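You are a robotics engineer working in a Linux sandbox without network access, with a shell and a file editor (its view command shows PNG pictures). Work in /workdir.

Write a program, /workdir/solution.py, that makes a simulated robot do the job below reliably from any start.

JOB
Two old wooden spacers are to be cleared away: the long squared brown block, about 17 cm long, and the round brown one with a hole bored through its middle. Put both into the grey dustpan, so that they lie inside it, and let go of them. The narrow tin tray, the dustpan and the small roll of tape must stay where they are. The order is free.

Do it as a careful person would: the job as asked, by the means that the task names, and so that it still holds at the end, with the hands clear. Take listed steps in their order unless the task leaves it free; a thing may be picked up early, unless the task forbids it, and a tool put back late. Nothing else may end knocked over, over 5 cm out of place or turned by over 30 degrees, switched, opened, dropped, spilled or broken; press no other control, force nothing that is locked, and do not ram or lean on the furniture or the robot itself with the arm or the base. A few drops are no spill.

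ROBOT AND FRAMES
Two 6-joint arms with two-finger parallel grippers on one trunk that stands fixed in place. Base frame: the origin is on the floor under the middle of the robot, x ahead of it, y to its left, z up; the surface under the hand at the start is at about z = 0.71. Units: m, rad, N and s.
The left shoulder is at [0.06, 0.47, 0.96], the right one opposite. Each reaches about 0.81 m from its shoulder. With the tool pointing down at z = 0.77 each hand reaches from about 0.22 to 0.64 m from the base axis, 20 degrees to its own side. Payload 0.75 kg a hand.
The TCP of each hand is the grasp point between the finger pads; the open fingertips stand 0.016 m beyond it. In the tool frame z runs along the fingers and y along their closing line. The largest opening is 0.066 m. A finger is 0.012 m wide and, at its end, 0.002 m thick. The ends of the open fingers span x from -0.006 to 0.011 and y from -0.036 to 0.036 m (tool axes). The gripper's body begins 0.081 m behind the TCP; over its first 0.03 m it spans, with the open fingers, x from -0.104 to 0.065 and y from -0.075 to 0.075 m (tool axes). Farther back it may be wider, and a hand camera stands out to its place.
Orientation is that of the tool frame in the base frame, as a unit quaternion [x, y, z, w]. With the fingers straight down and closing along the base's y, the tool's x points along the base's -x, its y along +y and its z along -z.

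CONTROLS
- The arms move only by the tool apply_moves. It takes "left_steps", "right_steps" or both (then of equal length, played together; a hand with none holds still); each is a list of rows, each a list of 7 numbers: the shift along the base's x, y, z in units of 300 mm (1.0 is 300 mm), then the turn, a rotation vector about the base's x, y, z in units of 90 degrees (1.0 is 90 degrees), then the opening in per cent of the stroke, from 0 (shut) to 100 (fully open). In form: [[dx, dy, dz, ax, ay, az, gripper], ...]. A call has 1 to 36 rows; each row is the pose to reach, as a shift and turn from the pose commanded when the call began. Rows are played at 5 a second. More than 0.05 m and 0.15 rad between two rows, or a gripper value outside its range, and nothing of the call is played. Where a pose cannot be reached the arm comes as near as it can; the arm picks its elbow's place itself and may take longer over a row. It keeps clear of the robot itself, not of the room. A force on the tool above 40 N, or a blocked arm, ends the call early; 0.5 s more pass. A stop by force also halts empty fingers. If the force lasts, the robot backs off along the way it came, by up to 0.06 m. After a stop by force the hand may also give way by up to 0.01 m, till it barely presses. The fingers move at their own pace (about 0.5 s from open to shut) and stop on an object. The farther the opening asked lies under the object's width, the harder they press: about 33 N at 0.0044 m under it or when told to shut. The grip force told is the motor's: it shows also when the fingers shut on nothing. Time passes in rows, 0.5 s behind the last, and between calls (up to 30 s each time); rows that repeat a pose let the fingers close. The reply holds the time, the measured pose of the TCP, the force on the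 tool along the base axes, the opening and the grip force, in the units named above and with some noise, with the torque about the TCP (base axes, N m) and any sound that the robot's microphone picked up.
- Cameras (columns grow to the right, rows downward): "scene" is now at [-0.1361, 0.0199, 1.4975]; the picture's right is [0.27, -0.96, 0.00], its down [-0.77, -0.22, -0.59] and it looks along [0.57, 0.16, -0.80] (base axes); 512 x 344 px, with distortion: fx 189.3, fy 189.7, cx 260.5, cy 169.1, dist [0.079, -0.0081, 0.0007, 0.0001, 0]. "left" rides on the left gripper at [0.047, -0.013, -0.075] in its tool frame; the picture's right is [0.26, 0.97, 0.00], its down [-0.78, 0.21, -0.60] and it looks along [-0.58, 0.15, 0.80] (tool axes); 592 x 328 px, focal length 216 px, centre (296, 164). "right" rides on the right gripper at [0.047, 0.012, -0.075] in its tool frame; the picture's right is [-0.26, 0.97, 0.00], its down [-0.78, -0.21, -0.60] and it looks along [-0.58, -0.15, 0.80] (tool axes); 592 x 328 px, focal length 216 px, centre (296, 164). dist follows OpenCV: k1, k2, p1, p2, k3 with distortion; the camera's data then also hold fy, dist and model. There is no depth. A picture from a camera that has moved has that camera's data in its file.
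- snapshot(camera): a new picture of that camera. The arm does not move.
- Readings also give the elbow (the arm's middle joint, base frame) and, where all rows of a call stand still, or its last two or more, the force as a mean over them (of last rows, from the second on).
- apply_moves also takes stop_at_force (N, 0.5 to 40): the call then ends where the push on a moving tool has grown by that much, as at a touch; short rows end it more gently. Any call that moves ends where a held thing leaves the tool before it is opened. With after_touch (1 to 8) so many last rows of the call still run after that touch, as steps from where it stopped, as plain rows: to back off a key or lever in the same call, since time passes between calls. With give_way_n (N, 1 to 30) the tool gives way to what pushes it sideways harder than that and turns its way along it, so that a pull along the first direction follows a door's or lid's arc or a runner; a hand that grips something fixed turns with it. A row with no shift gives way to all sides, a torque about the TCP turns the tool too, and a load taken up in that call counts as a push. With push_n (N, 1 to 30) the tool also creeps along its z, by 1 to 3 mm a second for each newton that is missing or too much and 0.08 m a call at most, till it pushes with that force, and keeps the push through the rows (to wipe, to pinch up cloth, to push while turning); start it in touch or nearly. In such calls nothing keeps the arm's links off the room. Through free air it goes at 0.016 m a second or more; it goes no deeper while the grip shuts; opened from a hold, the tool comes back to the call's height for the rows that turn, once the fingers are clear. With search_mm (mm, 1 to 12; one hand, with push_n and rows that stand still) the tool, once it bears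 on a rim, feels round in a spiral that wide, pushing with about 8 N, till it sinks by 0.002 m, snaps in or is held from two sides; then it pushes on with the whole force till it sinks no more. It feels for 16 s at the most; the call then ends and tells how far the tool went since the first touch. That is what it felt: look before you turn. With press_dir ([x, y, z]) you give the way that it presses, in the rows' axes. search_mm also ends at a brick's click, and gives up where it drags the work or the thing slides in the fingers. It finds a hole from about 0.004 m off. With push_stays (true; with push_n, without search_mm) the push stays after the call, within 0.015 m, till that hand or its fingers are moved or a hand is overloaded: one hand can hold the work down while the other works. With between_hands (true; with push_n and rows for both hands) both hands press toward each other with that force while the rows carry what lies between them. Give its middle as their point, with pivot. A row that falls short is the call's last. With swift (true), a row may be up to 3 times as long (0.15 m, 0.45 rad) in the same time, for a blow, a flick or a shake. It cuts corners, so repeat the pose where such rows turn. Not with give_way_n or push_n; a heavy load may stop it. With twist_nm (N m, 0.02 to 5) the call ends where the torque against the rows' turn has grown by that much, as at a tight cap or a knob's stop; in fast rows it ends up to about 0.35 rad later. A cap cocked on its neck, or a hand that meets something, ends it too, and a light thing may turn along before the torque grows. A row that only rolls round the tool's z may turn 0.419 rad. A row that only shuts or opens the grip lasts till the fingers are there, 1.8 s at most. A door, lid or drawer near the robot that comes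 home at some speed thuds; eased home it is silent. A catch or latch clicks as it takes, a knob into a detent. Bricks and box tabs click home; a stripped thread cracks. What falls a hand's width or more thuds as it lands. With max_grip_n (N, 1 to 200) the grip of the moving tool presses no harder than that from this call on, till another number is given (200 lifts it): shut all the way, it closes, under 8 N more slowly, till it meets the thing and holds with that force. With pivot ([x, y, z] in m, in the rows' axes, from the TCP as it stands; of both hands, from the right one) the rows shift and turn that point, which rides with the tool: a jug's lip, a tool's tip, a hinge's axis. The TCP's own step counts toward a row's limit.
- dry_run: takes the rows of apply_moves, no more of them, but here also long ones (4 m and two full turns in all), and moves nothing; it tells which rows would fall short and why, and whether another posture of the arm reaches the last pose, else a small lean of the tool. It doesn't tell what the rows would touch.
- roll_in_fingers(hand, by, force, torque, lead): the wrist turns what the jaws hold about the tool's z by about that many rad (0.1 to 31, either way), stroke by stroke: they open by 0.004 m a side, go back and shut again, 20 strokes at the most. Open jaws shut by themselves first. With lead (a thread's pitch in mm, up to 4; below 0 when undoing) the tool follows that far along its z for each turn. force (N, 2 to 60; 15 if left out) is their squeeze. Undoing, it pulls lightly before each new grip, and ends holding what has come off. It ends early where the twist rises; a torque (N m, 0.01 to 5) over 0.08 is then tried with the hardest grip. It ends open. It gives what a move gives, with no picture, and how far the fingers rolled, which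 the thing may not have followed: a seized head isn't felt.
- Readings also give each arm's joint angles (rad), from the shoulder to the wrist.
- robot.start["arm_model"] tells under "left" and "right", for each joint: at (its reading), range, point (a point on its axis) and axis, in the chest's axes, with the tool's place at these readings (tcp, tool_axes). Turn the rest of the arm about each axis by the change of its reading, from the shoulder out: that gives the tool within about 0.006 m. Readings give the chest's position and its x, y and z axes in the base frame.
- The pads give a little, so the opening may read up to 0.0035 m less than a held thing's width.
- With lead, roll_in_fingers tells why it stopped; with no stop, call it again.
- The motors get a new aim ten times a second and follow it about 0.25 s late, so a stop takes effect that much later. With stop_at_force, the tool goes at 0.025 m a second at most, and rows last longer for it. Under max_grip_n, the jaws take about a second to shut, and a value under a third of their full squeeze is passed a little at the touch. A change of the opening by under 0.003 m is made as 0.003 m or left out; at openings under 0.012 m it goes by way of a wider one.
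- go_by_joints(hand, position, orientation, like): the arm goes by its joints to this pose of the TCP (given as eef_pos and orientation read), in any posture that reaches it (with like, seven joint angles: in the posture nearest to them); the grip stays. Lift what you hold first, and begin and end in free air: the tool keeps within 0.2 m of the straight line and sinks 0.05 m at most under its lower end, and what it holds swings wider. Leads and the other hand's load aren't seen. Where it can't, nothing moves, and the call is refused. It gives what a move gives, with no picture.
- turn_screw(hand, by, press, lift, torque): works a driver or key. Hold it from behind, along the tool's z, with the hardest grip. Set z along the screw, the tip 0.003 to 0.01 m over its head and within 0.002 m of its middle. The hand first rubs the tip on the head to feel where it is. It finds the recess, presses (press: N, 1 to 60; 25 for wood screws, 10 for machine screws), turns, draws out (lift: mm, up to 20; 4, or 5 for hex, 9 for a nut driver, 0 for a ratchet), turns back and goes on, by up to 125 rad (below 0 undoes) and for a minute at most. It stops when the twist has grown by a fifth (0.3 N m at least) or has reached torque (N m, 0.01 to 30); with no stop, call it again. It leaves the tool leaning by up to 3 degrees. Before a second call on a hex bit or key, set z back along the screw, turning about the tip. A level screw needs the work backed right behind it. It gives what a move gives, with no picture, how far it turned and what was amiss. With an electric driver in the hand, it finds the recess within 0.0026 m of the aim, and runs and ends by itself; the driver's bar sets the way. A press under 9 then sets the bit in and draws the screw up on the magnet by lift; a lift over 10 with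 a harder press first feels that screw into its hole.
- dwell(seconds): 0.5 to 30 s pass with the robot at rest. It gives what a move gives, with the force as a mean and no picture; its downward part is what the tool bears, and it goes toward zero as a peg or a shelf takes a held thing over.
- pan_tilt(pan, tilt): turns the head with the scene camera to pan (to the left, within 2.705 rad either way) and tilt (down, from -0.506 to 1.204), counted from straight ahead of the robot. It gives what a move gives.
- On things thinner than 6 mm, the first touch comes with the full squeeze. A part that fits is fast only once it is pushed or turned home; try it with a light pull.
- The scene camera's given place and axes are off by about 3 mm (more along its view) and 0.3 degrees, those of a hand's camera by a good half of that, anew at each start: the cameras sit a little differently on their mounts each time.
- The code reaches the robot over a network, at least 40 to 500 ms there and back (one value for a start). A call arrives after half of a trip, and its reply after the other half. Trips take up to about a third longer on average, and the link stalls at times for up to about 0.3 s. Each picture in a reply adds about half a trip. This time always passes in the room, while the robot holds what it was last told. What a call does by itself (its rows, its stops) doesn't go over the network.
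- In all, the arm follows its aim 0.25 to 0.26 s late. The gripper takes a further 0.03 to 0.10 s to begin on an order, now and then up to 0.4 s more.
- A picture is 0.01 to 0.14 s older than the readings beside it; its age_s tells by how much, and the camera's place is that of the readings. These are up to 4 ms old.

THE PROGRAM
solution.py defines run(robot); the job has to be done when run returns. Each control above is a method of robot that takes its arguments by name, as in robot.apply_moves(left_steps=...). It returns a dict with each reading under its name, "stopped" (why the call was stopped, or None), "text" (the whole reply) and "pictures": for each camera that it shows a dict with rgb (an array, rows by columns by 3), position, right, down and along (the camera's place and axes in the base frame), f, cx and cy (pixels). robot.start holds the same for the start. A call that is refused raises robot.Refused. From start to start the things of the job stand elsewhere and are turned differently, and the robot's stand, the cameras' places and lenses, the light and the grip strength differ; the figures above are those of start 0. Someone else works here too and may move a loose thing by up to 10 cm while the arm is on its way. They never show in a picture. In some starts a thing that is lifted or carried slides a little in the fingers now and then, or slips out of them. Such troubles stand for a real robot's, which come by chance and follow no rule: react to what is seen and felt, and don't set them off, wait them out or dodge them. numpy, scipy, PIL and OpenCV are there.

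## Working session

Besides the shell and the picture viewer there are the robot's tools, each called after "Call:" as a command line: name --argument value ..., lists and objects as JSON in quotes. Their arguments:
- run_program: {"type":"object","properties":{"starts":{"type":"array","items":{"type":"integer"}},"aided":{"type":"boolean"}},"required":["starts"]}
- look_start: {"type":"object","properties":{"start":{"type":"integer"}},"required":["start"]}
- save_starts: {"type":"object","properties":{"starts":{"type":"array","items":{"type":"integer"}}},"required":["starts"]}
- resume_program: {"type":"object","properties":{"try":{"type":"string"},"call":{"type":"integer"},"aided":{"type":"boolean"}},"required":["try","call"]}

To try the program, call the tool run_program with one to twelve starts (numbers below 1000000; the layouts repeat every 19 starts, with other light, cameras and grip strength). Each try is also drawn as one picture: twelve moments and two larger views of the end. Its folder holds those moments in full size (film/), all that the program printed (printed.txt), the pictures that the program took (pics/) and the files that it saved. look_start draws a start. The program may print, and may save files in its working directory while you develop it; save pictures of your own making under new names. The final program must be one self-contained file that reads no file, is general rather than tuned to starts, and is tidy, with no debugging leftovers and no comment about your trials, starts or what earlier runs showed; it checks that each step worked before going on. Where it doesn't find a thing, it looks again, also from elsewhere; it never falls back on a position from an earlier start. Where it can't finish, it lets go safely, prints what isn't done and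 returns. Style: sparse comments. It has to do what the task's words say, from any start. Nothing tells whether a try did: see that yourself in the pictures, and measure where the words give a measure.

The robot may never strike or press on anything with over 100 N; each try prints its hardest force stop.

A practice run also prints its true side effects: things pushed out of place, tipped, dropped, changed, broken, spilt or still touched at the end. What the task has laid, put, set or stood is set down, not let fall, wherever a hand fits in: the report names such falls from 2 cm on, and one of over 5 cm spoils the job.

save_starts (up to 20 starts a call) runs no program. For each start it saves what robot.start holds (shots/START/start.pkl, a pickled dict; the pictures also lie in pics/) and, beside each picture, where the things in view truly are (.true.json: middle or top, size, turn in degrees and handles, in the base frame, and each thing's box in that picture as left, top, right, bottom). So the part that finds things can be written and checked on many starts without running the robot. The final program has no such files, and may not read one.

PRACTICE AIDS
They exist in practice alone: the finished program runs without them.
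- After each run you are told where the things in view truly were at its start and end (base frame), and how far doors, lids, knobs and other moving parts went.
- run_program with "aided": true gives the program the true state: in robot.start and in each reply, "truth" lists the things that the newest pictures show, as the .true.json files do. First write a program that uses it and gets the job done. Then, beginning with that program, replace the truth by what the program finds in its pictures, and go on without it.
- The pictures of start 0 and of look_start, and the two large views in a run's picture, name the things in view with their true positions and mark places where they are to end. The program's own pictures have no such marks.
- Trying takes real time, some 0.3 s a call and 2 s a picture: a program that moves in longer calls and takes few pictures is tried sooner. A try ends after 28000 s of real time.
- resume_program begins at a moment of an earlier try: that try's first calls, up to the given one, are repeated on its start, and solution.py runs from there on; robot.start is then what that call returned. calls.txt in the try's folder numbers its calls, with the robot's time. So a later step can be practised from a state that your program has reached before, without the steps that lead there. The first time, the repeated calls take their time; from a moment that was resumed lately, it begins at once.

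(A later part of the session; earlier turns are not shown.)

View /workdir/pics/a.png

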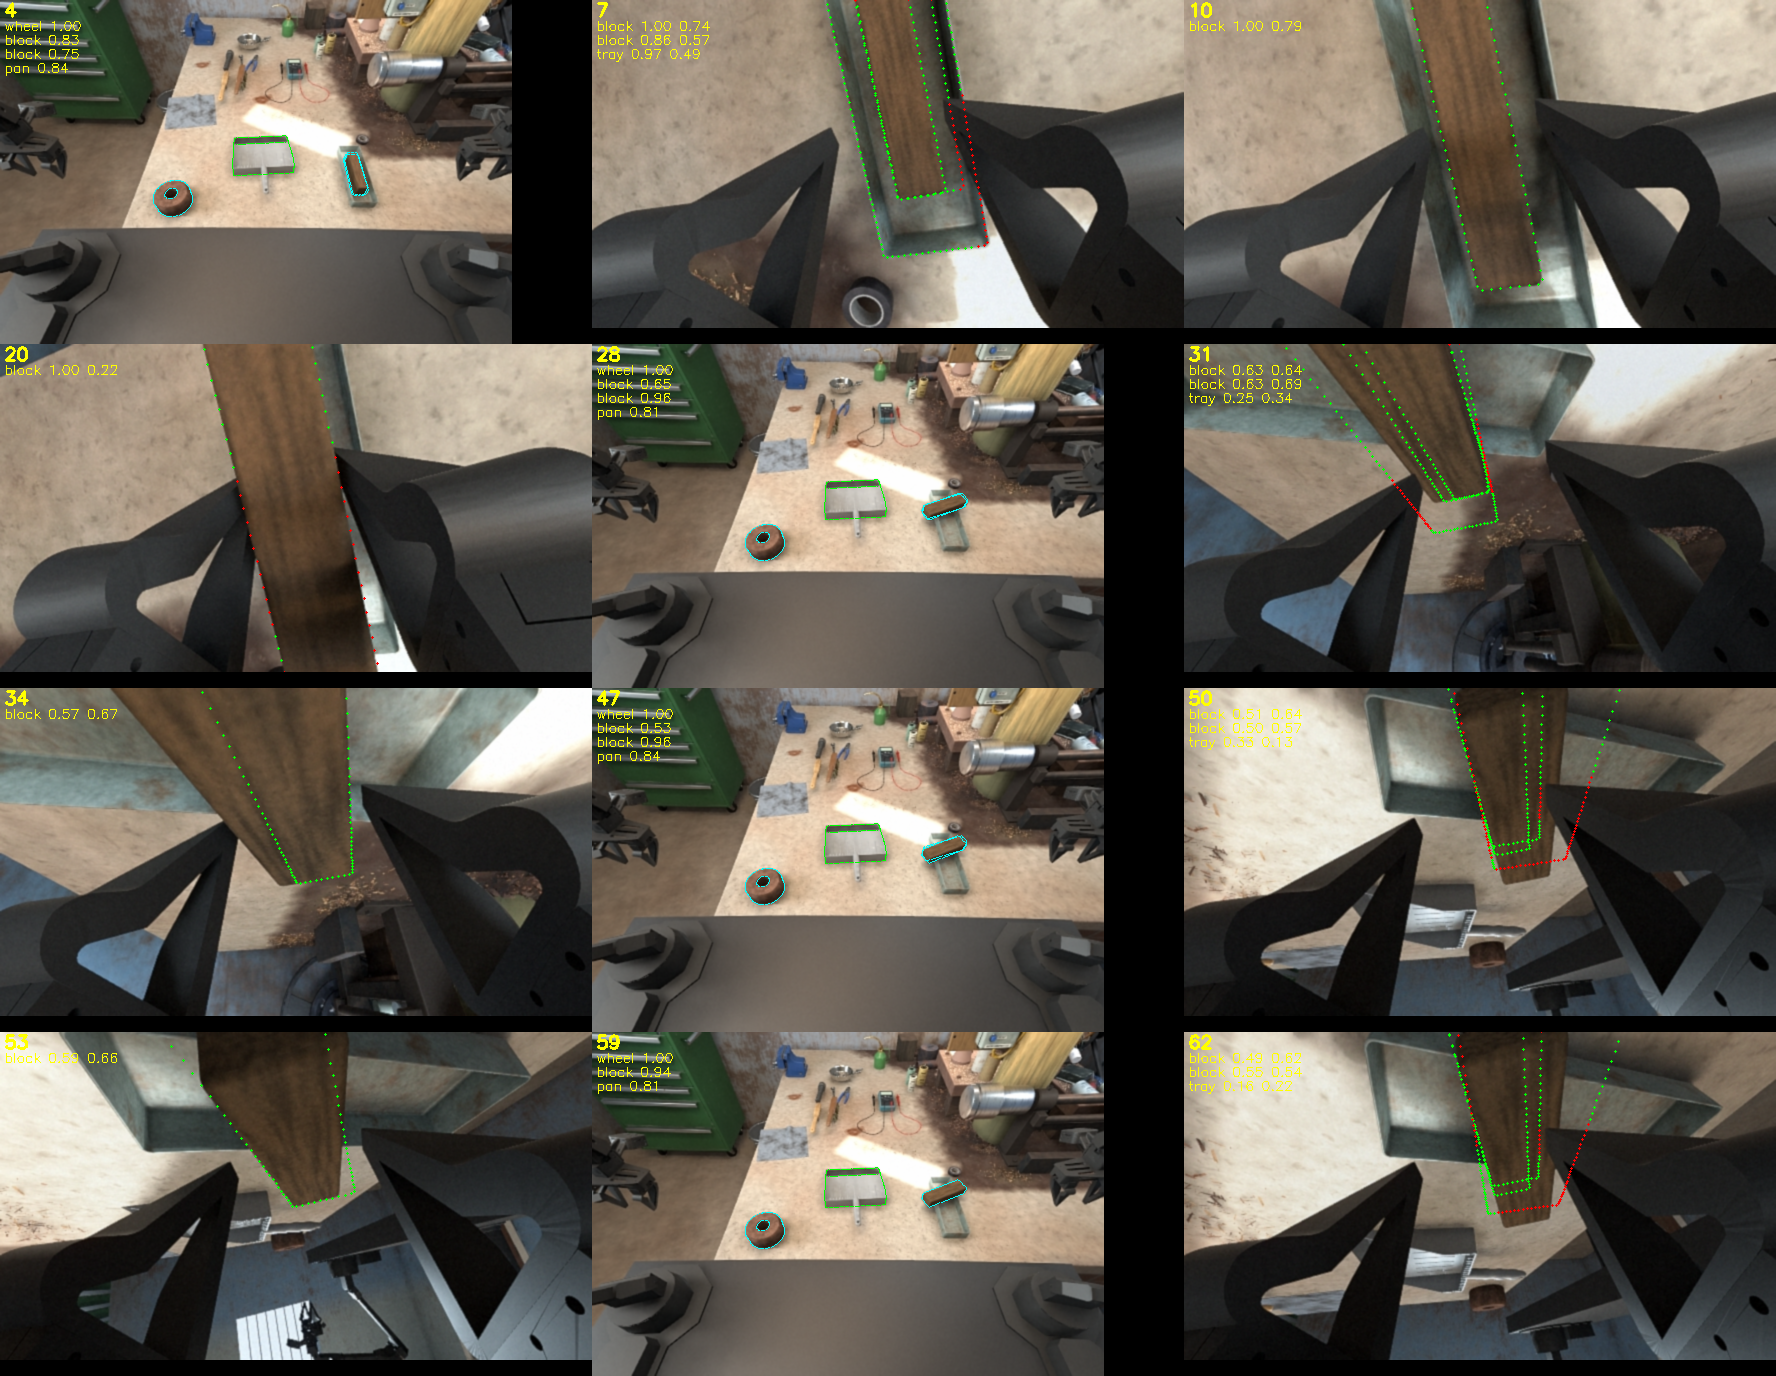

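```bash
cd /workdir && cat build.sh mess.sh && wc -l src/*.py && cat src/a_head.py src/b_vision.py
```

```text
cat src/[a-z]_*.py > lib.py
cp lib.py solution.py
[ "$1" = final ] || cat dbg.py >> solution.py
sh build.sh; cat mess.py >> solution.py; printf "MESS = $1\nRANGE = $2\nSEED = ${3:-0}\nMAX_MOVES = ${4:-12}\n" >> solution.py
  103 src/a_head.py
  290 src/b_vision.py
   36 src/c_arm.py
  246 src/d_plan.py
  184 src/e_move.py
  230 src/f_job.py
 1089 total
"""Puts the long wooden block and the bored wooden wheel into the dustpan."""
import itertools
from dataclasses import dataclass, field, replace
from operator import itemgetter

import cv2
import numpy as np
from scipy.spatial.transform import Rotation

BENCH = 0.71
UP = np.array([0.0, 0.0, 1.0])
HANDS = ("left", "right")

WHEEL_R, WHEEL_FACE_R, HOLE_R, WHEEL_H, WHEEL_BAND = 0.062, 0.055, 0.0216, 0.06, 0.043
BLOCK, TRAY = np.array([0.17, 0.035, 0.05]), np.array([0.27, 0.085, 0.04])
TRAY_ROOM, MIN_GAP = 0.04, 0.0055

# The dustpan's frame: origin on the bench, x from the handle toward the lip.
PAN_BACK, PAN_KINK, PAN_LIP, PAN_WALL_END, PAN_FRONT = -0.043, 0.009, 0.126, 0.158, 0.1715
PAN_HALF, PAN_H, PAN_SHEET = 0.12, 0.048, 0.003
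PAN_HANDLE, PAN_HANDLE_H = -0.1715, 0.064
SLOT_X, SLOT_Y = PAN_BACK + PAN_SHEET + BLOCK[0] / 2, 0.074

MAX_OPENING, FINGERTIP = 0.066, 0.016
FULL_REACH = 0.584
MAX_SKEW = 0.14
# The shoulder (N m, N m per rad): it starts to sink or rise at these moments, and reads more at a touch.
MOMENT_DOWN, MOMENT_UP, MOMENT_TOUCH, STIFFNESS = 0.5, -3.3, 3.8, 170.0
PARK, LOOKOUT = np.array([0.25, 0.52, 1.0]), np.array([0.3, 0.22, 1.0])
HEAD_POSES = ((0.0, 0.9), (0.4, 1.0), (-0.4, 1.0))
MAX_MOVES = 25
ROBOT_FRONT = 0.2
CARRY = 0.09
RELAY_COST, MISS_COST, REDO_COST, MAX_COST = 2.0, 4.0, 8.0, 25.0


def turn(vector):
    return Rotation.from_rotvec(vector).as_matrix()


def rotvec(matrix):
    return Rotation.from_matrix(matrix).as_rotvec()


def dot(a, b):
    return (a * b).sum(-1)


def unit(v):
    return v / np.maximum(np.linalg.norm(v, axis=-1, keepdims=True), 1e-9)


def wrap(angle, period=2 * np.pi):
    return (angle + period / 2) % period - period / 2


def grid(*axes):
    return np.stack(np.meshgrid(*axes, indexing="ij"), -1).reshape(-1, len(axes))


def box(size):
    return grid(*[(-s / 2, s / 2) for s in size])


def circle(radius, z, count=48):
    a = np.arange(count) * 2 * np.pi / count
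    return np.c_[radius * np.cos(a), radius * np.sin(a), np.full(count, z)]


@dataclass
class Pose:
    p: np.ndarray
    R: np.ndarray

    @staticmethod
    def level(x, y, z, yaw=0.0):
        return Pose(np.array([x, y, z], float), turn(UP * yaw))

    @property
    def yaw(self):
        return np.arctan2(self.R[1, 0], self.R[0, 0])

    def __call__(self, points):
        return np.asarray(points) @ self.R.T + self.p

    def __matmul__(self, other):
        return Pose(self(other.p), self.R @ other.R)

    def inv(self):
        return Pose(-self.R.T @ self.p, self.R.T)

    def moved(self, shift, spin=(0.0, 0.0, 0.0)):
        return Pose(self.p + shift, turn(spin) @ self.R)

    def to(self, other):
        """The shift and the rotation vector that lead to the other pose."""
        return other.p - self.p, rotvec(other.R @ self.R.T)

    def steps_to(self, other, length, angle):
        shift, spin = self.to(other)
        count = 1 + int(max(np.linalg.norm(shift) / length, np.linalg.norm(spin) / angle))
        return [self.moved(shift * k / count, spin * k / count) for k in range(1, count + 1)]


# ---------------------------------------------------------------- seeing

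@dataclass
class Shape:
    """A convex outline, and inner lines that are dark on their left as seen from above."""
    corners: np.ndarray
    cue: tuple
    lines: list = field(default_factory=list)


# A cue weighs the steps in warmth and in lightness that are met on leaving a thing.
WOOD_CUE, TIN_CUE, DARK_CUE = (-7.0, 0.0), (10.0, 0.8), (0.0, 3.5)
PAN_SHAPE = Shape(np.array([(x, y, z) for y in (-PAN_HALF, PAN_HALF) for x, z in (
    (PAN_BACK, 0), (PAN_BACK, PAN_H), (PAN_KINK, PAN_H), (PAN_WALL_END, 0.004), (PAN_FRONT, 0))]), TIN_CUE,
    [np.array([(PAN_LIP, 0.11, 0.005), (PAN_LIP, -0.11, 0.005)])])
TRAY_SHAPE = Shape(box(TRAY), TIN_CUE)


@dataclass
class Form:
    """A wooden thing in one of the ways it can lie, about its middle, and how the fingers take it."""
    name: str
    size: np.ndarray
    shape: Shape
    face: np.ndarray
    skin: np.ndarray
    yaws: np.ndarray
    width: float
    opening: float
    depth: float
    reach: float

    def fits(self, opening):
        """Whether fingers that stand so hold this thing and nothing else."""
        return self.width - 0.005 < opening < self.width + (0.0012 if self.name == "block" else 0.009)


def block_form(width, height, opening, depth):
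    size = np.array([BLOCK[0], width, height])
    face = grid(np.linspace(-0.07, 0.07, 9), np.array([-0.25, 0.25]) * width, [height / 2])
    skin = grid(np.linspace(-0.5, 0.5, 13), (-0.5, 0.5), (-0.4, 0.3)) * size
    return Form("block", size, Shape(box(size), WOOD_CUE), face, skin, np.radians(np.arange(0, 180, 12)),
                width, opening, depth, reach=0.58)


def wheel_form():
    rings = [circle(radius, side * height / 2) for side in (-1, 1)
             for radius, height in ((WHEEL_FACE_R, WHEEL_H), (WHEEL_R, WHEEL_BAND))]
    hole = circle(HOLE_R, WHEEL_H / 2, 32)[np.r_[:32, 0]]
    return Form("wheel", np.array([2 * WHEEL_R, 2 * WHEEL_R, WHEEL_H]), Shape(np.vstack(rings), WOOD_CUE, [hole]),
                circle(0.04, WHEEL_H / 2, 16), circle(WHEEL_R, -WHEEL_BAND / 2, 32), np.zeros(1),
                width=0.043, opening=MAX_OPENING, depth=0.028, reach=0.572)


FORMS = {"block": [block_form(BLOCK[1], BLOCK[2], opening=0.052, depth=0.028),
                   block_form(BLOCK[2], BLOCK[1], opening=0.061, depth=0.019)],
         "wheel": [wheel_form()]}
LEANS = {"block": grid([0], (-0.28, 0.28), [0]), "wheel": circle(0.3, 0, 6)}


def finger_points(opening, side):
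    """Corners of one finger in the tool frame."""
    sections = ((0.016, 0.006, 0.002), (-0.035, 0.021, 0.026), (-0.048, 0.03, 0.026), (-0.06, 0.025, 0.026))
    return np.array([(x, side * (opening / 2 + y), z) for z, half, thick in sections
                     for x in (-half, half) for y in (0, thick)])


class View:
    """A picture with its camera. Its channels: three of colour, warmth, lightness, validity."""

    def __init__(self, picture, scale=1.0):
        self.eye = np.array(picture["position"], float)
        self.axes = np.array([picture[k] for k in ("right", "down", "along")], float)
        self.focal = scale * np.array([picture["f"], picture.get("fy", picture["f"])])
        self.centre = scale * np.array([picture["cx"], picture["cy"]]) - 0.5
        self.dist = picture.get("dist")
        rgb = cv2.resize(picture["rgb"].astype(np.float32), None, fx=scale, fy=scale, interpolation=cv2.INTER_AREA)
        self.rgb = cv2.GaussianBlur(rgb, (0, 0), 0.7)
        r, g, b = cv2.split(self.rgb)
        grey = (r + g + b) / 3
        self.colour = np.dstack([grey, 2 * (r - g), 2 * (g - b)])
        self.tone = np.dstack([np.log((r + 10) / (b + 10)), np.log(grey + 10), np.ones_like(grey)])

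    def move(self, pose):
        self.eye, self.axes = pose(self.eye), self.axes @ pose.R.T

    def project(self, points):
        c = (points - self.eye) @ self.axes.T
        xy = c[..., :2] / np.maximum(c[..., 2:], 0.005)
        if self.dist is not None:
            k1, k2, p1, p2, k3 = self.dist
            x, y = xy[..., :1], xy[..., 1:]
            r2 = np.minimum(x * x + y * y, 4.0)
            xy = xy * (1 + r2 * (k1 + r2 * (k2 + r2 * k3)) + 2 * (p1 * y + p2 * x)) + r2 * [p2, p1]
        return xy * self.focal + self.centre

    def sample(self, uv):
        flat = np.clip(uv.reshape(-1, 2), -9, 9999).astype(np.float32)
        padded = np.resize(flat, (len(flat) // 1024 + 1, 1024, 2))
        values = np.dstack([cv2.remap(part, padded, None, cv2.INTER_LINEAR) for part in (self.colour, self.tone)])
        return values.reshape(-1, 6)[:len(flat)].reshape(uv.shape[:-1] + (6,))

    def at(self, points):
        return self.sample(self.project(points))

    def hide(self, points, margin):
        hull = cv2.convexHull(np.clip(self.project(points), -9999, 9999).round().astype(np.int32))
        mask = np.zeros(self.tone.shape[:2], np.uint8)
        cv2.fillConvexPoly(mask, hull, 1)
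        cv2.polylines(mask, [hull], True, 1, 2 * margin + 1)
        self.tone[mask > 0, 2] = 0

    def unhide(self):
        self.tone[..., 2] = 1


def outline(view, shape, pose, spacing=0.005):
    """Points of the shape's lines in its own frame, their outward normals in the picture, their cues."""
    order = cv2.convexHull(view.project(pose(shape.corners)).astype(np.float32),
                           clockwise=True, returnPoints=False)[:, 0]
    curves = [(shape.corners[np.r_[order, order[0]]], shape.cue)]
    if (view.eye - pose.p) @ pose.R[:, 2] > 0.05:
        curves += [(line, DARK_CUE) for line in shape.lines]
    points, tangents, cues = [], [], []
    for curve, cue in curves:
        for a, b in zip(curve, curve[1:]):
            count = max(1, round(np.linalg.norm(b - a) / spacing))
            points += [a + (b - a) * (k + 0.5) / count for k in range(count)]
            tangents += [unit(b - a)] * count
            cues += [cue] * count
    points = np.array(points)
    along = unit(view.project(pose(points + 0.001 * np.array(tangents))) - view.project(pose(points)))
    return points, along[:, ::-1] * [-1, 1], np.array(cues)


def contrast(inner, outer, cues):
    """How well two sides of a line agree with its cue, from -1 to 1, and where both are visible."""
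    seen = np.minimum(inner[..., 5], outer[..., 5]) > 0.99
    return np.clip(((outer - inner)[..., 3:5] * cues).sum(-1), -1, 1) * seen, seen


def find_edges(view, uv, normals, cues, span):
    """For each point: how far along its normal the edge lies, how clear it is, and whether it is in view."""
    k = np.arange(-span - 3, span + 4)
    profile = view.sample(uv[:, None] + k[:, None] * normals[:, None])
    step, seen = contrast(profile[:, :-6], profile[:, 6:], cues[:, None])
    slope = np.linalg.norm(profile[:, 4:-2, :3] - profile[:, 2:-4, :3], axis=-1)
    response = np.sqrt(slope) * np.maximum(step, 0) * np.exp(-0.5 * (k[3:-3] / span) ** 2)
    best = np.clip(response.argmax(1), 1, 2 * span - 1)
    rows = np.arange(len(uv))
    left, peak, right = (slope[rows, best + d] for d in (-1, 0, 1))
    fraction = np.clip(0.5 * (right - left) / np.maximum(2 * peak - left - right, 1e-3), -1, 1)
    return best - span + fraction, np.maximum(step[rows, best], 0), seen[:, span]


@dataclass
class Fit:
    pose: Pose
    quality: float
    seen: float


def fit(view, shape, pose, slack, spans, prior=None, pivot=None, tolerance=1.5):
    """Moves the shape onto the picture's edges. slack: how far it may shift and turn about pivot from the prior."""
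    prior, slack = prior or pose, np.array(slack, float)
    lever = Pose(np.zeros(3) if pivot is None else prior.inv()(pivot), np.eye(3))
    prior, state = prior @ lever, pose @ lever
    for span in spans:
        points, normals, cues = outline(view, shape, state @ lever.inv())
        points = points - lever.p
        uv = view.project(state(points))
        offsets, clarity, seen = find_edges(view, uv, normals, cues, span)
        goal = dot(uv, normals) + offsets
        scale = max(span / 3, tolerance * 0.7)
        for _ in range(4):
            miss, *nudged = (dot(view.project(state.moved(e[:3], e[3:])(points)), normals) - goal
                             for e in np.eye(7, 6, -1) * 1e-4)
            J = (np.array(nudged) - miss).T * 1e4
            weight = clarity * seen / (1 + (miss / scale) ** 2) / (2.5 * scale) ** 2
            step = -np.linalg.solve(J.T * weight @ J + np.diag(slack ** -2),
                                    J.T @ (weight * miss) + np.concatenate(prior.to(state)) / slack ** 2)
            state = state.moved(step[:3], step[3:])
    good = seen & (clarity > 0.4) & (np.abs(miss) < tolerance)
    return Fit(state @ lever.inv(), good.sum() / max(seen.sum(), 1), seen.mean())


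def best_shift(view, shape, pose, shifts, gap):
    """The shifted pose whose outline has the best contrast, gap pixels to either side."""
    points, normals, cues = outline(view, shape, pose, 0.008)
    uv = view.project(pose(points) + shifts[:, None])
    score, seen = contrast(view.sample(uv - gap * normals), view.sample(uv + gap * normals), cues)
    score = score.sum(1) / np.maximum(seen.sum(1), 0.4 * len(points))
    return score.max(), pose.moved(shifts[score.argmax()])


def evenness(view, form, pose):
    """The share of what lies just inside the outline that is as warm in colour as the top."""
    points, normals, _ = outline(view, replace(form.shape, lines=[]), pose)
    top, rim = view.at(pose(form.face)), view.sample(view.project(pose(points)) - 5 * normals)
    top, rim = (data[data[:, 5] > 0.99, 3] for data in (top, rim))
    return np.mean(rim > np.median(top) - 0.35) if len(top) and len(rim) else 0.0


FLAT_SLACK = (0.03, 0.03, 1e-4, 1e-4, 1e-4, 0.2)


class TopView:
    """The work area as the head camera shows it from straight above."""
    CELL = 0.005
    XS, YS = np.arange(0.1, 0.95, CELL), np.arange(-0.8, 0.8, CELL)

    def __init__(self, view):
        self.view = view
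        self.xy = grid(self.XS, self.YS).reshape(len(self.XS), len(self.YS), 2)
        self.ground = self.layer(BENCH)
        middle = (np.abs(self.xy - [0.45, 0.0]) < [0.17, 0.4]).all(-1) & (self.ground[..., 5] > 0.99)
        tones = self.ground[middle][:, 3:5]
        tones = tones[tones[:, 1] > np.percentile(tones[:, 1], 40)]
        self.warmth, self.light = np.percentile(tones[:, 0], 65), np.median(tones[:, 1])

    def layer(self, z):
        return self.view.at(np.dstack([self.xy, np.full(self.xy.shape[:2], z)]))

    def wood(self, data):
        return np.minimum(np.clip((data[..., 3] - self.warmth - 0.05) / 0.1, 0, 1),
                          np.clip((self.light - data[..., 4] - 0.15) / 0.15, 0, 1)) * data[..., 5]

    def mean_over(self, values, seen, yaw, start, end):
        """For each cell: the mean of what is seen of a strip across a dustpan that stands there."""
        a = np.arange(-44, 45) * self.CELL
        x, y, _ = (grid(a, a, [0]) @ turn(UP * yaw)).T
        strip = (x > start) & (x < end) & (np.abs(y) < PAN_HALF - 0.01)
        sums = cv2.filter2D(np.dstack([values * seen, seen]).astype(np.float32), -1, strip.reshape(89, 89) / strip.sum())
        return sums[..., 0] / np.maximum(sums[..., 1], 0.3)

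    def fit_pan(self, start):
        return fit(self.view, PAN_SHAPE, start, FLAT_SLACK, (5, 4, 3, 2, 2), tolerance=1.0)

    def find_pan(self, last=None):
        """The dustpan is cooler in colour than the bench and has a dark lip."""
        if last is not None and (found := self.fit_pan(last)).quality > 0.7 and found.seen > 0.2:
            return found
        ground = self.layer(BENCH)
        seen = (ground[..., 5] > 0.99) & (self.xy[..., 0] > ROBOT_FRONT + 0.03)
        dark = np.clip((self.light - ground[..., 4] - 0.25) / 0.3, 0, 1)
        cool = np.clip((self.warmth - ground[..., 3]) / 0.08, 0, 1)
        yaws = np.radians(np.arange(0, 360, 6))
        scores = np.array([
            self.mean_over(dark, seen, yaw, PAN_LIP + 0.006, PAN_FRONT - 0.006)
            - 0.5 * self.mean_over(dark, seen, yaw, PAN_LIP - 0.04, PAN_LIP - 0.006)
            - 0.5 * self.mean_over(dark, seen, yaw, PAN_FRONT + 0.006, PAN_FRONT + 0.025)
            + self.mean_over(cool, seen, yaw, PAN_BACK, PAN_FRONT) for yaw in yaws])
        scores[:, (np.abs(self.xy - [0.5, 0.0]) > [0.25, 0.55]).any(-1)] = -1
        fits = [] if last is None else [(found.quality + 0.4, found)]
        for _ in range(6):
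            k, i, j = np.unravel_index(scores.argmax(), scores.shape)
            found = self.fit_pan(Pose.level(*self.xy[i, j], BENCH, yaws[k]))
            fits.append((found.quality + 0.3 * scores[k, i, j], found))
            scores[np.arange(k - 3, k + 4) % len(yaws), max(i - 8, 0):i + 9, max(j - 8, 0):j + 9] = -1
        best = max(fits, key=lambda f: f[0] * (f[1].seen > 0.2))[1]
        return best if best.quality > 0.55 and best.seen > 0.2 else None

    def find_wood(self, form, hints):
        """The score and pose of the likeliest match. A hint is a place and how much it speaks for the thing."""
        woody = self.wood(self.layer(BENCH + 0.035))[::2, ::2] > 0.6
        cells = self.xy[::2, ::2][woody]
        cells = cells[(cells[:, 0] > 0.18) & (cells[:, 0] < 0.8)]
        tiles = np.floor(cells / 0.15)
        starts = []
        for tile in np.unique(tiles, axis=0):
            spots = cells[(tiles == tile).all(1)]
            middle = spots.mean(0)
            shifts = np.pad(spots - middle, ((0, 0), (0, 1)))
            poses = [Pose.level(*middle, BENCH + form.size[2] / 2 + 0.002, yaw) for yaw in form.yaws]
            starts.append(max((best_shift(self.view, form.shape, pose, shifts, 2.5) for pose in poses), key=itemgetter(0)))
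        fits = [(0.0, None)]
        for _, pose in sorted(starts, key=itemgetter(0))[-6:]:
            found = fit(self.view, form.shape, pose, FLAT_SLACK, (4, 3, 2, 2), tolerance=1.0)
            hint = sum(weight for place, weight in hints if np.linalg.norm(place - found.pose.p) < 0.05)
            fits.append((found.quality * self.wood(self.view.at(found.pose(form.face))).mean() + hint, found.pose))
        return max(fits, key=itemgetter(0))

    def bare(self, radius):
        """Places with nothing but bench within the radius."""
        tone = cv2.GaussianBlur(self.ground[..., 3:], (0, 0), 1.0)
        plain = (np.abs(tone[..., 1] - self.light) < 0.35) & (np.abs(tone[..., 0] - self.warmth) < 0.12)
        room = cv2.distanceTransform((plain & (tone[..., 2] > 0.99)).astype(np.uint8), cv2.DIST_L2, 5)
        return self.xy[::2, ::2][room[::2, ::2] * self.CELL > radius]
```

```bash
cd /workdir && cat src/c_arm.py src/d_plan.py src/e_move.py
```

```text
# ---------------------------------------------------------------- the arms' geometry

UPPER_ARM, FOREARM, HAND_LENGTH = 0.306, 0.3, 0.2
SHOULDERS = {"left": np.array([0.06, 0.47, 0.96]), "right": np.array([0.06, -0.47, 0.96])}
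DOWN = np.diag([-1.0, 1.0, -1.0])


def gripper_points(opening):
    """Points on the outside of the fingers, their rail and the cameras, in the tool frame."""
    z = np.array([0.016, 0.004, -0.008, -0.02, -0.035, -0.048])
    half = np.interp(-z, (-0.016, 0.035, 0.048), (0.006, 0.021, 0.03))
    outer = opening / 2 + np.interp(-z, (-0.016, 0.035), (0.002, 0.026))
    return np.vstack([np.c_[sx * half, sy * outer, z] for sx in (-1, 1) for sy in (-1, 1)]
                     + [grid((-0.02, 0.02), (-0.075, 0.075), [-0.078]), grid((0.05, 0.065), (-0.022, 0.022), [-0.074]),
                        grid((-0.075, -0.105), (-0.022, 0.022), [-0.095]), grid([-0.12], (-0.022, 0.022), [-0.115])])


def posture(hand, p, R):
    """The wrist's distance from the shoulder and the six joint angles, elbow up, for any number of tool poses."""
    fingers, closing = R[..., 2], R[..., 1]
    wrist = p - HAND_LENGTH * fingers - SHOULDERS[hand]
    reach = np.linalg.norm(wrist, axis=-1)
    d = np.clip(reach, 0.05, UPPER_ARM + FOREARM)
    rise = np.arcsin(wrist[..., 2] / reach)
    upper = rise + np.arccos(np.clip((UPPER_ARM ** 2 + d * d - FOREARM ** 2) / (2 * UPPER_ARM * d), -1, 1))
    lower = rise - np.arccos(np.clip((FOREARM ** 2 + d * d - UPPER_ARM ** 2) / (2 * FOREARM * d), -1, 1))
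    outward = unit(wrist * [1, 1, 0])
    forearm = outward * np.cos(lower)[..., None] + UP * np.sin(lower)[..., None]
    hinge, elbow_hinge = unit(np.cross(forearm, fingers)), np.cross(UP, outward)
    return reach, np.stack([
        np.arctan2(wrist[..., 1], wrist[..., 0]), upper, upper - lower,
        np.arctan2(dot(np.cross(elbow_hinge, hinge), forearm), dot(elbow_hinge, hinge)),
        np.arccos(np.clip(dot(forearm, fingers), -1, 1)),
        np.arctan2(dot(np.cross(hinge, closing), fingers), dot(hinge, closing))], -1)


def over(value, limit, scale):
    return (np.maximum(value - limit, 0) / scale) ** 2


def posture_cost(hand, p, R, limit):
    reach, q = posture(hand, p, R)
    twist, bend, roll = np.abs(q[..., 3]), q[..., 4], np.abs(q[..., 5])
    cost = (over(reach, limit - 0.045, 0.025) + over(reach, limit, 0.002) + over(0.26, reach, 0.04)
            + over(0.7, bend, 0.3) + over(twist, 0.5, 0.8) + over(roll, 1.2, 2.0))
    nearest = (R[..., 0, :] @ gripper_points(MAX_OPENING).T).min(-1) + p[..., 0]
    allowed = (reach < limit + 0.012) & (bend > 0.25) & (bend < 2.05) & (roll < 2.85) & (nearest > ROBOT_FRONT)
    return np.where(allowed, cost, np.inf)


def route(hand, start, goal, load=np.zeros((0, 3))):
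    """Poses from start to goal that turn the way the wrist can go and keep the load off the robot."""
    short = wrap(np.arctan2(*goal.R[1::-1, 1]) - np.arctan2(*start.R[1::-1, 1]))
    options = []
    for swing in (short, short - np.copysign(2 * np.pi, short)):
        rest = rotvec(turn(-UP * swing) @ goal.R @ start.R.T)
        count = 2 + int(max(np.linalg.norm(goal.p - start.p) / 0.024, (abs(swing) + np.linalg.norm(rest)) / 0.085))
        t = np.linspace(0, 1, count + 1)[:, None]
        t = t * t * (3 - 2 * t)
        R = turn(t * UP * swing) @ turn(t * rest) @ start.R
        sway = R[:, :, 2] - (1 - t) * start.R[:, 2] - t * goal.R[:, 2]
        p = (1 - t) * start.p + t * goal.p + HAND_LENGTH * sway * [1, 1, 0]
        nearest = (R[:, 0] @ np.r_[gripper_points(MAX_OPENING), load].T).min(1) + p[:, 0]
        p[:, 0] += np.maximum(min(ROBOT_FRONT, nearest[0], nearest[-1]) - nearest, 0)
        jump = np.abs(np.diff(posture(hand, p, R)[1][:, 5])).max()
        options.append((jump > np.pi, [Pose(*pose) for pose in zip(p[1:], R[1:])]))
    return min(options, key=itemgetter(0))[1]


# ---------------------------------------------------------------- planning

@dataclass
class Thing:
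    """misses are the places where the fingers have failed to take it."""
    form: Form
    pose: Pose
    misses: list = field(default_factory=list)

    @property
    def corners(self):
        return self.pose(self.form.shape.corners)

    def distance(self, points):
        q = np.abs(self.pose.inv()(points))
        if self.form.name == "wheel":
            return np.maximum(np.hypot(q[..., 0], q[..., 1]) - WHEEL_R, q[..., 2] - WHEEL_H / 2)
        return (q - self.form.size / 2).max(-1)


@dataclass
class Pan:
    pose: Pose

    def distance(self, points):
        x, y, z = np.moveaxis(self.pose.inv()(points), -1, 0)
        y = np.abs(y)
        height = np.interp(x, (PAN_KINK, PAN_WALL_END), (PAN_H, 0.004))
        side = np.max([y - PAN_HALF, PAN_HALF - PAN_SHEET - y, PAN_BACK - x, x - PAN_WALL_END, z - height], 0)
        back = np.max([y - PAN_HALF, PAN_BACK - x, x - PAN_BACK - PAN_SHEET, z - PAN_H], 0)
        handle = np.max([y - 0.013, PAN_HANDLE - x, x - PAN_BACK, z - PAN_HANDLE_H], 0)
        return np.min([side, back, handle], 0)

    def outside(self, point):
        """How far a point is beyond the dustpan's outline, seen from above."""
        return (np.abs(self.pose.inv()(point)[..., :2] - [(PAN_BACK + PAN_FRONT) / 2, 0])
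                - [(PAN_FRONT - PAN_BACK) / 2, PAN_HALF]).max(-1)

    def hide_near_walls(self, view):
        corners, eye = PAN_SHAPE.corners, self.pose.inv()(view.eye)
        for outward, at in (([-1, 0, 0], -PAN_BACK), ([0, 1, 0], PAN_HALF), ([0, -1, 0], PAN_HALF)):
            if eye @ outward > at:
                view.hide(self.pose(corners[np.isclose(corners @ outward, at)]), 0)

    def holds(self, thing):
        x, y, _ = self.pose.inv()(thing.corners).T
        return x.min() > PAN_BACK - 0.008 and x.max() < PAN_LIP + 0.027 and np.abs(y).max() < PAN_HALF + 0.004


@dataclass
class Grip:
    """The tool in the frame of the thing."""
    tool: Pose
    cost: float


def grips(form):
    wheel = form.name == "wheel"
    found = []
    for degrees in range(-24, 25, 6) if wheel else range(-30, 31, 10):
        tilt = np.radians(degrees)
        R = turn([0, -tilt, 0]) @ DOWN
        depth = form.depth - (0.004 * abs(degrees) / 24 if wheel else 0)
        for offset in (-0.04, 0.04) if wheel else (-0.02, -0.01, 0.0, 0.01, 0.02):
            x, y = (1.09 * depth * np.tan(tilt), offset) if wheel else (offset + 0.4 * depth * np.tan(tilt), 0)
            tool = Pose(np.array([x, y, form.size[2] / 2 - depth]) - FINGERTIP * R[:, 2], R)
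            cost = (degrees / 17) ** 2 if wheel else (degrees / 25) ** 2 + (offset / 0.022) ** 2
            found.append(Grip(tool, cost))
    return found


def risk(obstacles, points):
    gap = np.min([obstacle.distance(points).min(-1) for obstacle in obstacles], 0)
    return np.where(gap > -0.002, 10 * np.exp(-gap / 0.005), np.inf)


def carried(p, R, points):
    return p[:, None] + points @ R.transpose(0, 2, 1)


def turns(form):
    return np.radians(np.arange(0, 360, 10 if form.name == "wheel" else 180))


def plan_pick(hand, thing, grip, obstacles):
    """The cheapest way of laying the grip on the thing: its cost, and the thing's pose turned to suit."""
    R = thing.pose.R @ turn(turns(thing.form)[:, None] * UP)
    p, tool_R = thing.pose.p + R @ grip.tool.p, R @ grip.tool.R
    cost = np.max([posture_cost(hand, p + shift, tool_R, FULL_REACH)
                   for shift in (0, UP * CARRY, -0.07 * tool_R[..., 2])], 0)
    gripper = np.r_[gripper_points(thing.form.opening), gripper_points(thing.form.width)]
    cost += np.minimum(risk(obstacles, carried(p, tool_R, gripper)), 20)
    cost += sum(MISS_COST * (np.linalg.norm(p - miss, axis=1) < 0.012) for miss in thing.misses)
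    return cost.min(), Pose(thing.pose.p, R[cost.argmin()])


class Spots:
    """Places for a thing in a frame on the bench, each in every turn, level or leaning for reach."""

    def __init__(self, form, frame, places, obstacles, in_pan):
        self.form, self.frame, self.obstacles, self.in_pan = form, frame, obstacles, in_pan
        self.slide = frame.R[:, 0] * (0.026 if in_pan and form.name == "block" else 0.0)
        self.floor = BENCH + (PAN_SHEET if in_pan else 0.0)
        p = frame(np.c_[places[:, :2], np.full(len(places), form.size[2] / 2 + PAN_SHEET)])
        R = frame.R @ turn(places[:, 2:] * UP)
        cost = risk(obstacles, carried(p + self.slide, R, form.skin))
        if in_pan:
            cost += over(frame.inv()(carried(p, R, form.skin))[..., 0].max(1), PAN_LIP - 0.015, 0.02)
        keep = np.isfinite(cost)
        spins = turn(turns(form)[:, None] * UP)
        self.p, self.cost = np.repeat(p[keep], len(spins), 0), np.repeat(cost[keep], len(spins))
        self.R = (R[keep, None] @ spins).reshape(-1, 3, 3)
        self.leaning = {hand: self.lean(hand) for hand in HANDS}

    def lean(self, hand):
        axes = [unit(np.cross(self.p - SHOULDERS[hand], UP))]
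        if self.form.name == "block":
            axes.append(self.R[..., 0] * np.sign(dot(self.R[..., 0], axes[0]))[:, None])
        leans = [(axes[0], 0)] + list(itertools.product(axes, (4, 8, 12, 16)))
        R = np.concatenate([turn(axis * np.radians(degrees)) @ self.R for axis, degrees in leans])
        height = (R[:, 2] @ self.form.shape.corners.T).max(1)
        p = np.c_[np.tile(self.p[:, :2], (len(leans), 1)), self.floor + height]
        cost = np.concatenate([self.cost + (degrees / 9) ** 2 for _, degrees in leans])
        return p, R, cost + over(height, self.form.size[2] / 2, 0.012)

    def best(self, hand, grip, near=None):
        """The cheapest place for a thing held so: its cost and the thing's pose there."""
        p, R, cost = self.leaning[hand]
        tool_p, tool_R = p + R @ grip.tool.p, R @ grip.tool.R
        cost = cost + np.max([posture_cost(hand, tool_p + shift, tool_R, self.form.reach)
                              for shift in (0, self.slide, self.slide + UP * CARRY)], 0)
        if near is not None:
            cost += 0.5 * (3 - dot(tool_R, near.R).sum(-1))
        good = np.argsort(cost)[:400]
        gripper = carried(tool_p[good], tool_R[good], gripper_points(self.form.opening))
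        cost = cost[good] + risk(self.obstacles, gripper)
        if not np.isfinite(cost).any():
            return np.inf, None
        return cost.min(), Pose(p[good[cost.argmin()]], R[good[cost.argmin()]])


def pan_spots(form, pan, others, side):
    if form.name == "wheel":
        places = grid(np.arange(0.03, 0.08, 0.007), np.arange(-0.042, 0.043, 0.006), [0])
    else:
        ys = SLOT_Y + np.array([0.0, 0.006]) - (form.width - BLOCK[1]) / 3
        places = grid([SLOT_X], side * ys, np.radians([-5, 0, 5]))
    return Spots(form, pan.pose, places, [pan] + others, True)


@dataclass
class Move:
    cost: float
    hand: str = None
    thing: Thing = None
    grip: Grip = None
    spots: Spots = None
    goal: Pose = None


def plan_move(thing, spots, hands=HANDS):
    best = Move(np.inf)
    for hand, grip in itertools.product(hands, sorted(grips(thing.form), key=lambda g: g.cost)):
        cost, pose = plan_pick(hand, thing, grip, spots.obstacles)
        if cost + grip.cost < best.cost:
            more, goal = spots.best(hand, grip)
            if cost + grip.cost + more < best.cost:
                best = Move(cost + grip.cost + more, hand, Thing(thing.form, pose), grip, spots, goal)
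    return best


def plan_delivery(thing, spots, bare):
    """The next move of a thing: into the pan, or to where the other hand can take it on."""
    best = plan_move(thing, spots)
    if best.cost < RELAY_COST or not len(bare):
        return best
    farthest = np.max([np.linalg.norm(bare - s[:2], axis=1) for s in SHOULDERS.values()], 0)
    p = np.c_[bare, np.full(len(bare), BENCH + 0.003)]
    inside = Pan(spots.frame).outside(p) < 0.08
    room = np.min([obstacle.distance(p) for obstacle in spots.obstacles], 0) - thing.form.size[0] / 2
    cost = np.where(inside | (room < 0.02), np.inf, over(farthest, 0.5, 0.04) + over(0.05, room, 0.025))
    if np.isinf(cost.min()):
        return best
    places = grid(*bare[cost.argmin(), :, None], thing.form.yaws)
    halfway = Spots(thing.form, Pose.level(0, 0, BENCH), places, spots.obstacles, False)
    for giver, taker in (HANDS, HANDS[::-1]):
        first = plan_move(thing, halfway, [giver])
        if first.cost + RELAY_COST < best.cost:
            second = plan_move(Thing(thing.form, Pose.level(*first.goal.p, first.goal.yaw)), spots, [taker])
            if first.cost + second.cost + RELAY_COST < best.cost:
                best = replace(first, cost=first.cost + second.cost + RELAY_COST)
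    return best


def plan_next(pan, block, wheel, bare):
    """The block belongs along a side wall and the wheel beside it. By choice the block goes in first."""
    def deliver(thing, others, side=0):
        return plan_delivery(thing, pan_spots(thing.form, pan, others, side), bare)

    options = []
    if pan.holds(block):
        move = deliver(wheel, [block])
        if move.cost < REDO_COST:
            return move
        options.append((move.cost - REDO_COST, move))
    for side in (-1, 1):
        slot = Thing(block.form, pan.pose @ Pose.level(SLOT_X, side * SLOT_Y, block.form.size[2] / 2))
        first, second = deliver(block, [wheel], side), deliver(wheel, [slot] if pan.holds(block) else [slot, block])
        options.append((first.cost + (0 if pan.holds(wheel) else min(second.cost, MAX_COST)), first))
        if not pan.holds(block) and (not pan.holds(wheel) or abs(pan.pose.inv()(wheel.pose.p)[1]) < 0.02):
            options.append((second.cost + MAX_COST, second))
    return min(options, key=itemgetter(0))[1]

# ---------------------------------------------------------------- moving

class Trouble(Exception):
    """A step did not work out."""


class Arm:
    """One arm. told is the pose read, skew the tilt that the reading misses, load the form it holds."""

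    def __init__(self, robot, hand):
        self.robot, self.hand, self.shoulder = robot, hand, SHOULDERS[hand]
        self.jaws, self.skew, self.load, self.reach = MAX_OPENING, np.zeros(3), None, FULL_REACH
        self.read(robot.start)

    def read(self, reply):
        position, self.force, self.elbow = (np.array(reply[f"{self.hand}_{k}"]) for k in ("eef_pos", "force", "elbow"))
        self.told = Pose(position, Rotation.from_quat(reply[f"{self.hand}_orientation"]).as_matrix())
        self.opening = reply[f"{self.hand}_opening"]

    @property
    def pose(self):
        return self.told.moved(0, self.skew)

    @property
    def wrist(self):
        return self.told([0, 0, -HAND_LENGTH]) - self.shoulder

    @property
    def hinge(self):
        return unit(np.cross(self.wrist, UP))

    @property
    def moment(self):
        """What lifts the arm about the shoulder: the joint's friction, and any touch from below."""
        return np.cross(self.wrist, self.force) @ self.hinge

    def play(self, poses, **options):
        """Moves through the poses, counted from the pose read, so that the lag drops out. False after a stop."""
        base = self.told
        poses = [pose for a, b in zip([base] + poses, poses) for pose in a.steps_to(b, 0.048, 0.145)]
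        for k in range(0, len(poses), 36):
            part = poses[k:k + 36]
            rows = [[*shift / 0.3, *spin / (np.pi / 2), 100 * self.jaws / MAX_OPENING]
                    for shift, spin in map(base.to, part)]
            try:
                reply = self.robot.apply_moves(**{f"{self.hand}_steps": np.array(rows).tolist()}, **options)
            except self.robot.Refused as refusal:
                print(refusal)
                return False
            self.read(reply)
            base = part[-1]
            if self.load and self.opening < 0.6 * self.load.width:
                name, self.load = self.load.name, None
                raise Trouble(f"the {name} has slipped out")
            if reply["stopped"]:
                # Near full stretch the elbow's friction reads as a large force: lean rather than stretch.
                self.reach = max(min(self.reach, np.linalg.norm(self.wrist)) - 0.012, 0.545)
                return False
        return True

    def reachable(self, pose, spare=0.0):
        """The pose, leaning outward as far as is needed to bring the wrist within reach."""
        axis = unit(np.cross(pose.p - self.shoulder, UP))
        for _ in range(30):
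            if posture(self.hand, pose.p, pose.R)[0] < self.reach - spare:
                break
            pose = pose.moved(0, 0.01 * axis)
        return pose

    def set_jaws(self, opening):
        self.jaws = opening
        self.play([self.told] * 4)

    def travel(self, goal, bulk=np.zeros((0, 3))):
        self.skew, height = np.zeros(3), min(self.told.p[2], goal.p[2])
        for _ in range(3):
            if self.play([self.reachable(pose, 0.016) for pose in route(self.hand, self.told, goal, bulk)]):
                return
            self.rise(UP, height)
        raise Trouble(f"the {self.hand} arm is held back")

    def nudge(self, goal):
        """A short straight move. It begins by taking up the play that friction leaves in the shoulder."""
        goal = self.reachable(self.told.moved(*self.pose.to(goal)))
        before, after = (posture(self.hand, pose.p, pose.R)[1][1] for pose in (self.told, goal))
        play = np.clip((self.moment - np.array([MOMENT_DOWN, MOMENT_UP])) / STIFFNESS, [-0.045, 0], [0, 0.045])
        spin = self.hinge * play[int(after > before)] * min(1, abs(after - before) / 0.012)
        taut = Pose(self.shoulder - turn(spin) @ self.shoulder, turn(spin))
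        self.play([taut @ pose for pose in [self.told, *self.told.steps_to(goal, 0.01, 0.05), goal]])

    def settle(self, goal, way):
        """Gets onto the line through the goal along the way."""
        for _ in range(3):
            miss = goal.p - self.pose.p
            miss -= way * (miss @ way)
            if np.linalg.norm(miss) < 0.0025 and np.linalg.norm(self.pose.to(goal)[1]) < 0.1:
                return
            self.nudge(Pose(self.pose.p + miss, goal.R))

    def advance(self, goal, way):
        """Goes down the way to the goal in steps until something holds the tool back. Gives what is left."""
        left = (goal.p - self.pose.p) @ way
        for _ in range(14):
            if left < 0.002:
                break
            step = left / max(1, round(left / 0.011))
            self.nudge(goal.moved(-way * (left - step)))
            before, left = left, (goal.p - self.pose.p) @ way
            if self.moment > MOMENT_TOUCH and before - left < 0.6 * step:
                break
        return left

    def rise(self, way, height):
        goal = self.pose.moved(way * (height - self.pose.p[2]) / way[2])
        for _ in range(3):
            if self.pose.p[2] < height - 0.006:
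                self.nudge(goal)

    def lower(self):
        """Feels its way down until the hand or its load rests."""
        for _ in range(12):
            height, taut = self.told.p[2], self.moment > MOMENT_DOWN
            self.play([self.told] * 10, push_n=4, press_dir=[0, 0, -1])
            if taut and height - self.told.p[2] < 0.003:
                return
        raise Trouble("nothing was felt under the hand")

    def take(self, form, goal):
        """Goes in to the goal, with narrower jaws if they wedge, and shuts them. False if they do not hold the thing."""
        way = goal.R[:, 2]
        self.settle(goal, way)
        if self.advance(goal, way) > 0.004:
            self.set_jaws(form.width + 0.005)
            if self.advance(goal, way) > form.depth - 0.008:
                return False
        self.set_jaws(0)
        if form.fits(self.opening):
            self.load, self.reach = form, form.reach
        return self.load is not None

    def drag(self, tool, shift):
        """Sets the shut fingertips on top of a thing and slides it along."""
        self.set_jaws(0)
        self.settle(tool, UP)
        self.advance(tool.moved(UP * 0.006), -UP)
        self.lower()
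        self.play(self.told.steps_to(self.told.moved(shift), 0.002, 1), push_n=4, press_dir=[0, 0, -1])
        self.rise(UP, self.pose.p[2] + 0.02)

    def let_go(self, opening):
        self.load, self.reach = None, FULL_REACH
        self.set_jaws(opening)
        self.rise(-self.pose.R[:, 2], min(self.pose.p[2] + 0.05, BENCH + 0.12))
        self.rise(UP, BENCH + 0.15)

    def park(self, place=PARK):
        goal = Pose(place * [1, np.sign(self.shoulder[1]), 1], DOWN)
        if np.linalg.norm(goal.p - self.told.p) > 0.06:
            self.travel(goal)

    def look(self, scale=1.0):
        view = View(self.robot.snapshot(camera=self.hand)["pictures"][self.hand], scale)
        view.move(self.pose @ self.told.inv())
        for side in (-1, 1):
            view.hide(self.pose(finger_points(self.opening, side)), 5)
        return view

    def hide_in(self, view):
        wrist, bulk = self.wrist + self.shoulder, box((0.07, 0.07, 0.07))
        rail = grid((-0.03, 0.065), (-0.075, 0.075), (-0.075, -0.12))
        body = grid((-0.105, 0.03), (-0.025, 0.025), (-0.09, -0.2))
        for points in (finger_points(self.opening, -1), finger_points(self.opening, 1), np.r_[rail, body]):
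            view.hide(self.pose(points), 1)
        for a, b in ((wrist, self.elbow), (self.elbow, self.shoulder)):
            view.hide(np.r_[a + bulk, b + bulk], 2)

    def level_by(self, landmark):
        """Takes the tilt of something that stands level for skew. Gives the change to all that was seen with it."""
        before, skew = self.pose, self.skew + np.cross(landmark.R[:, 2], UP)
        if np.linalg.norm(skew) < MAX_SKEW:
            self.skew = skew
        return self.pose @ before.inv()
```

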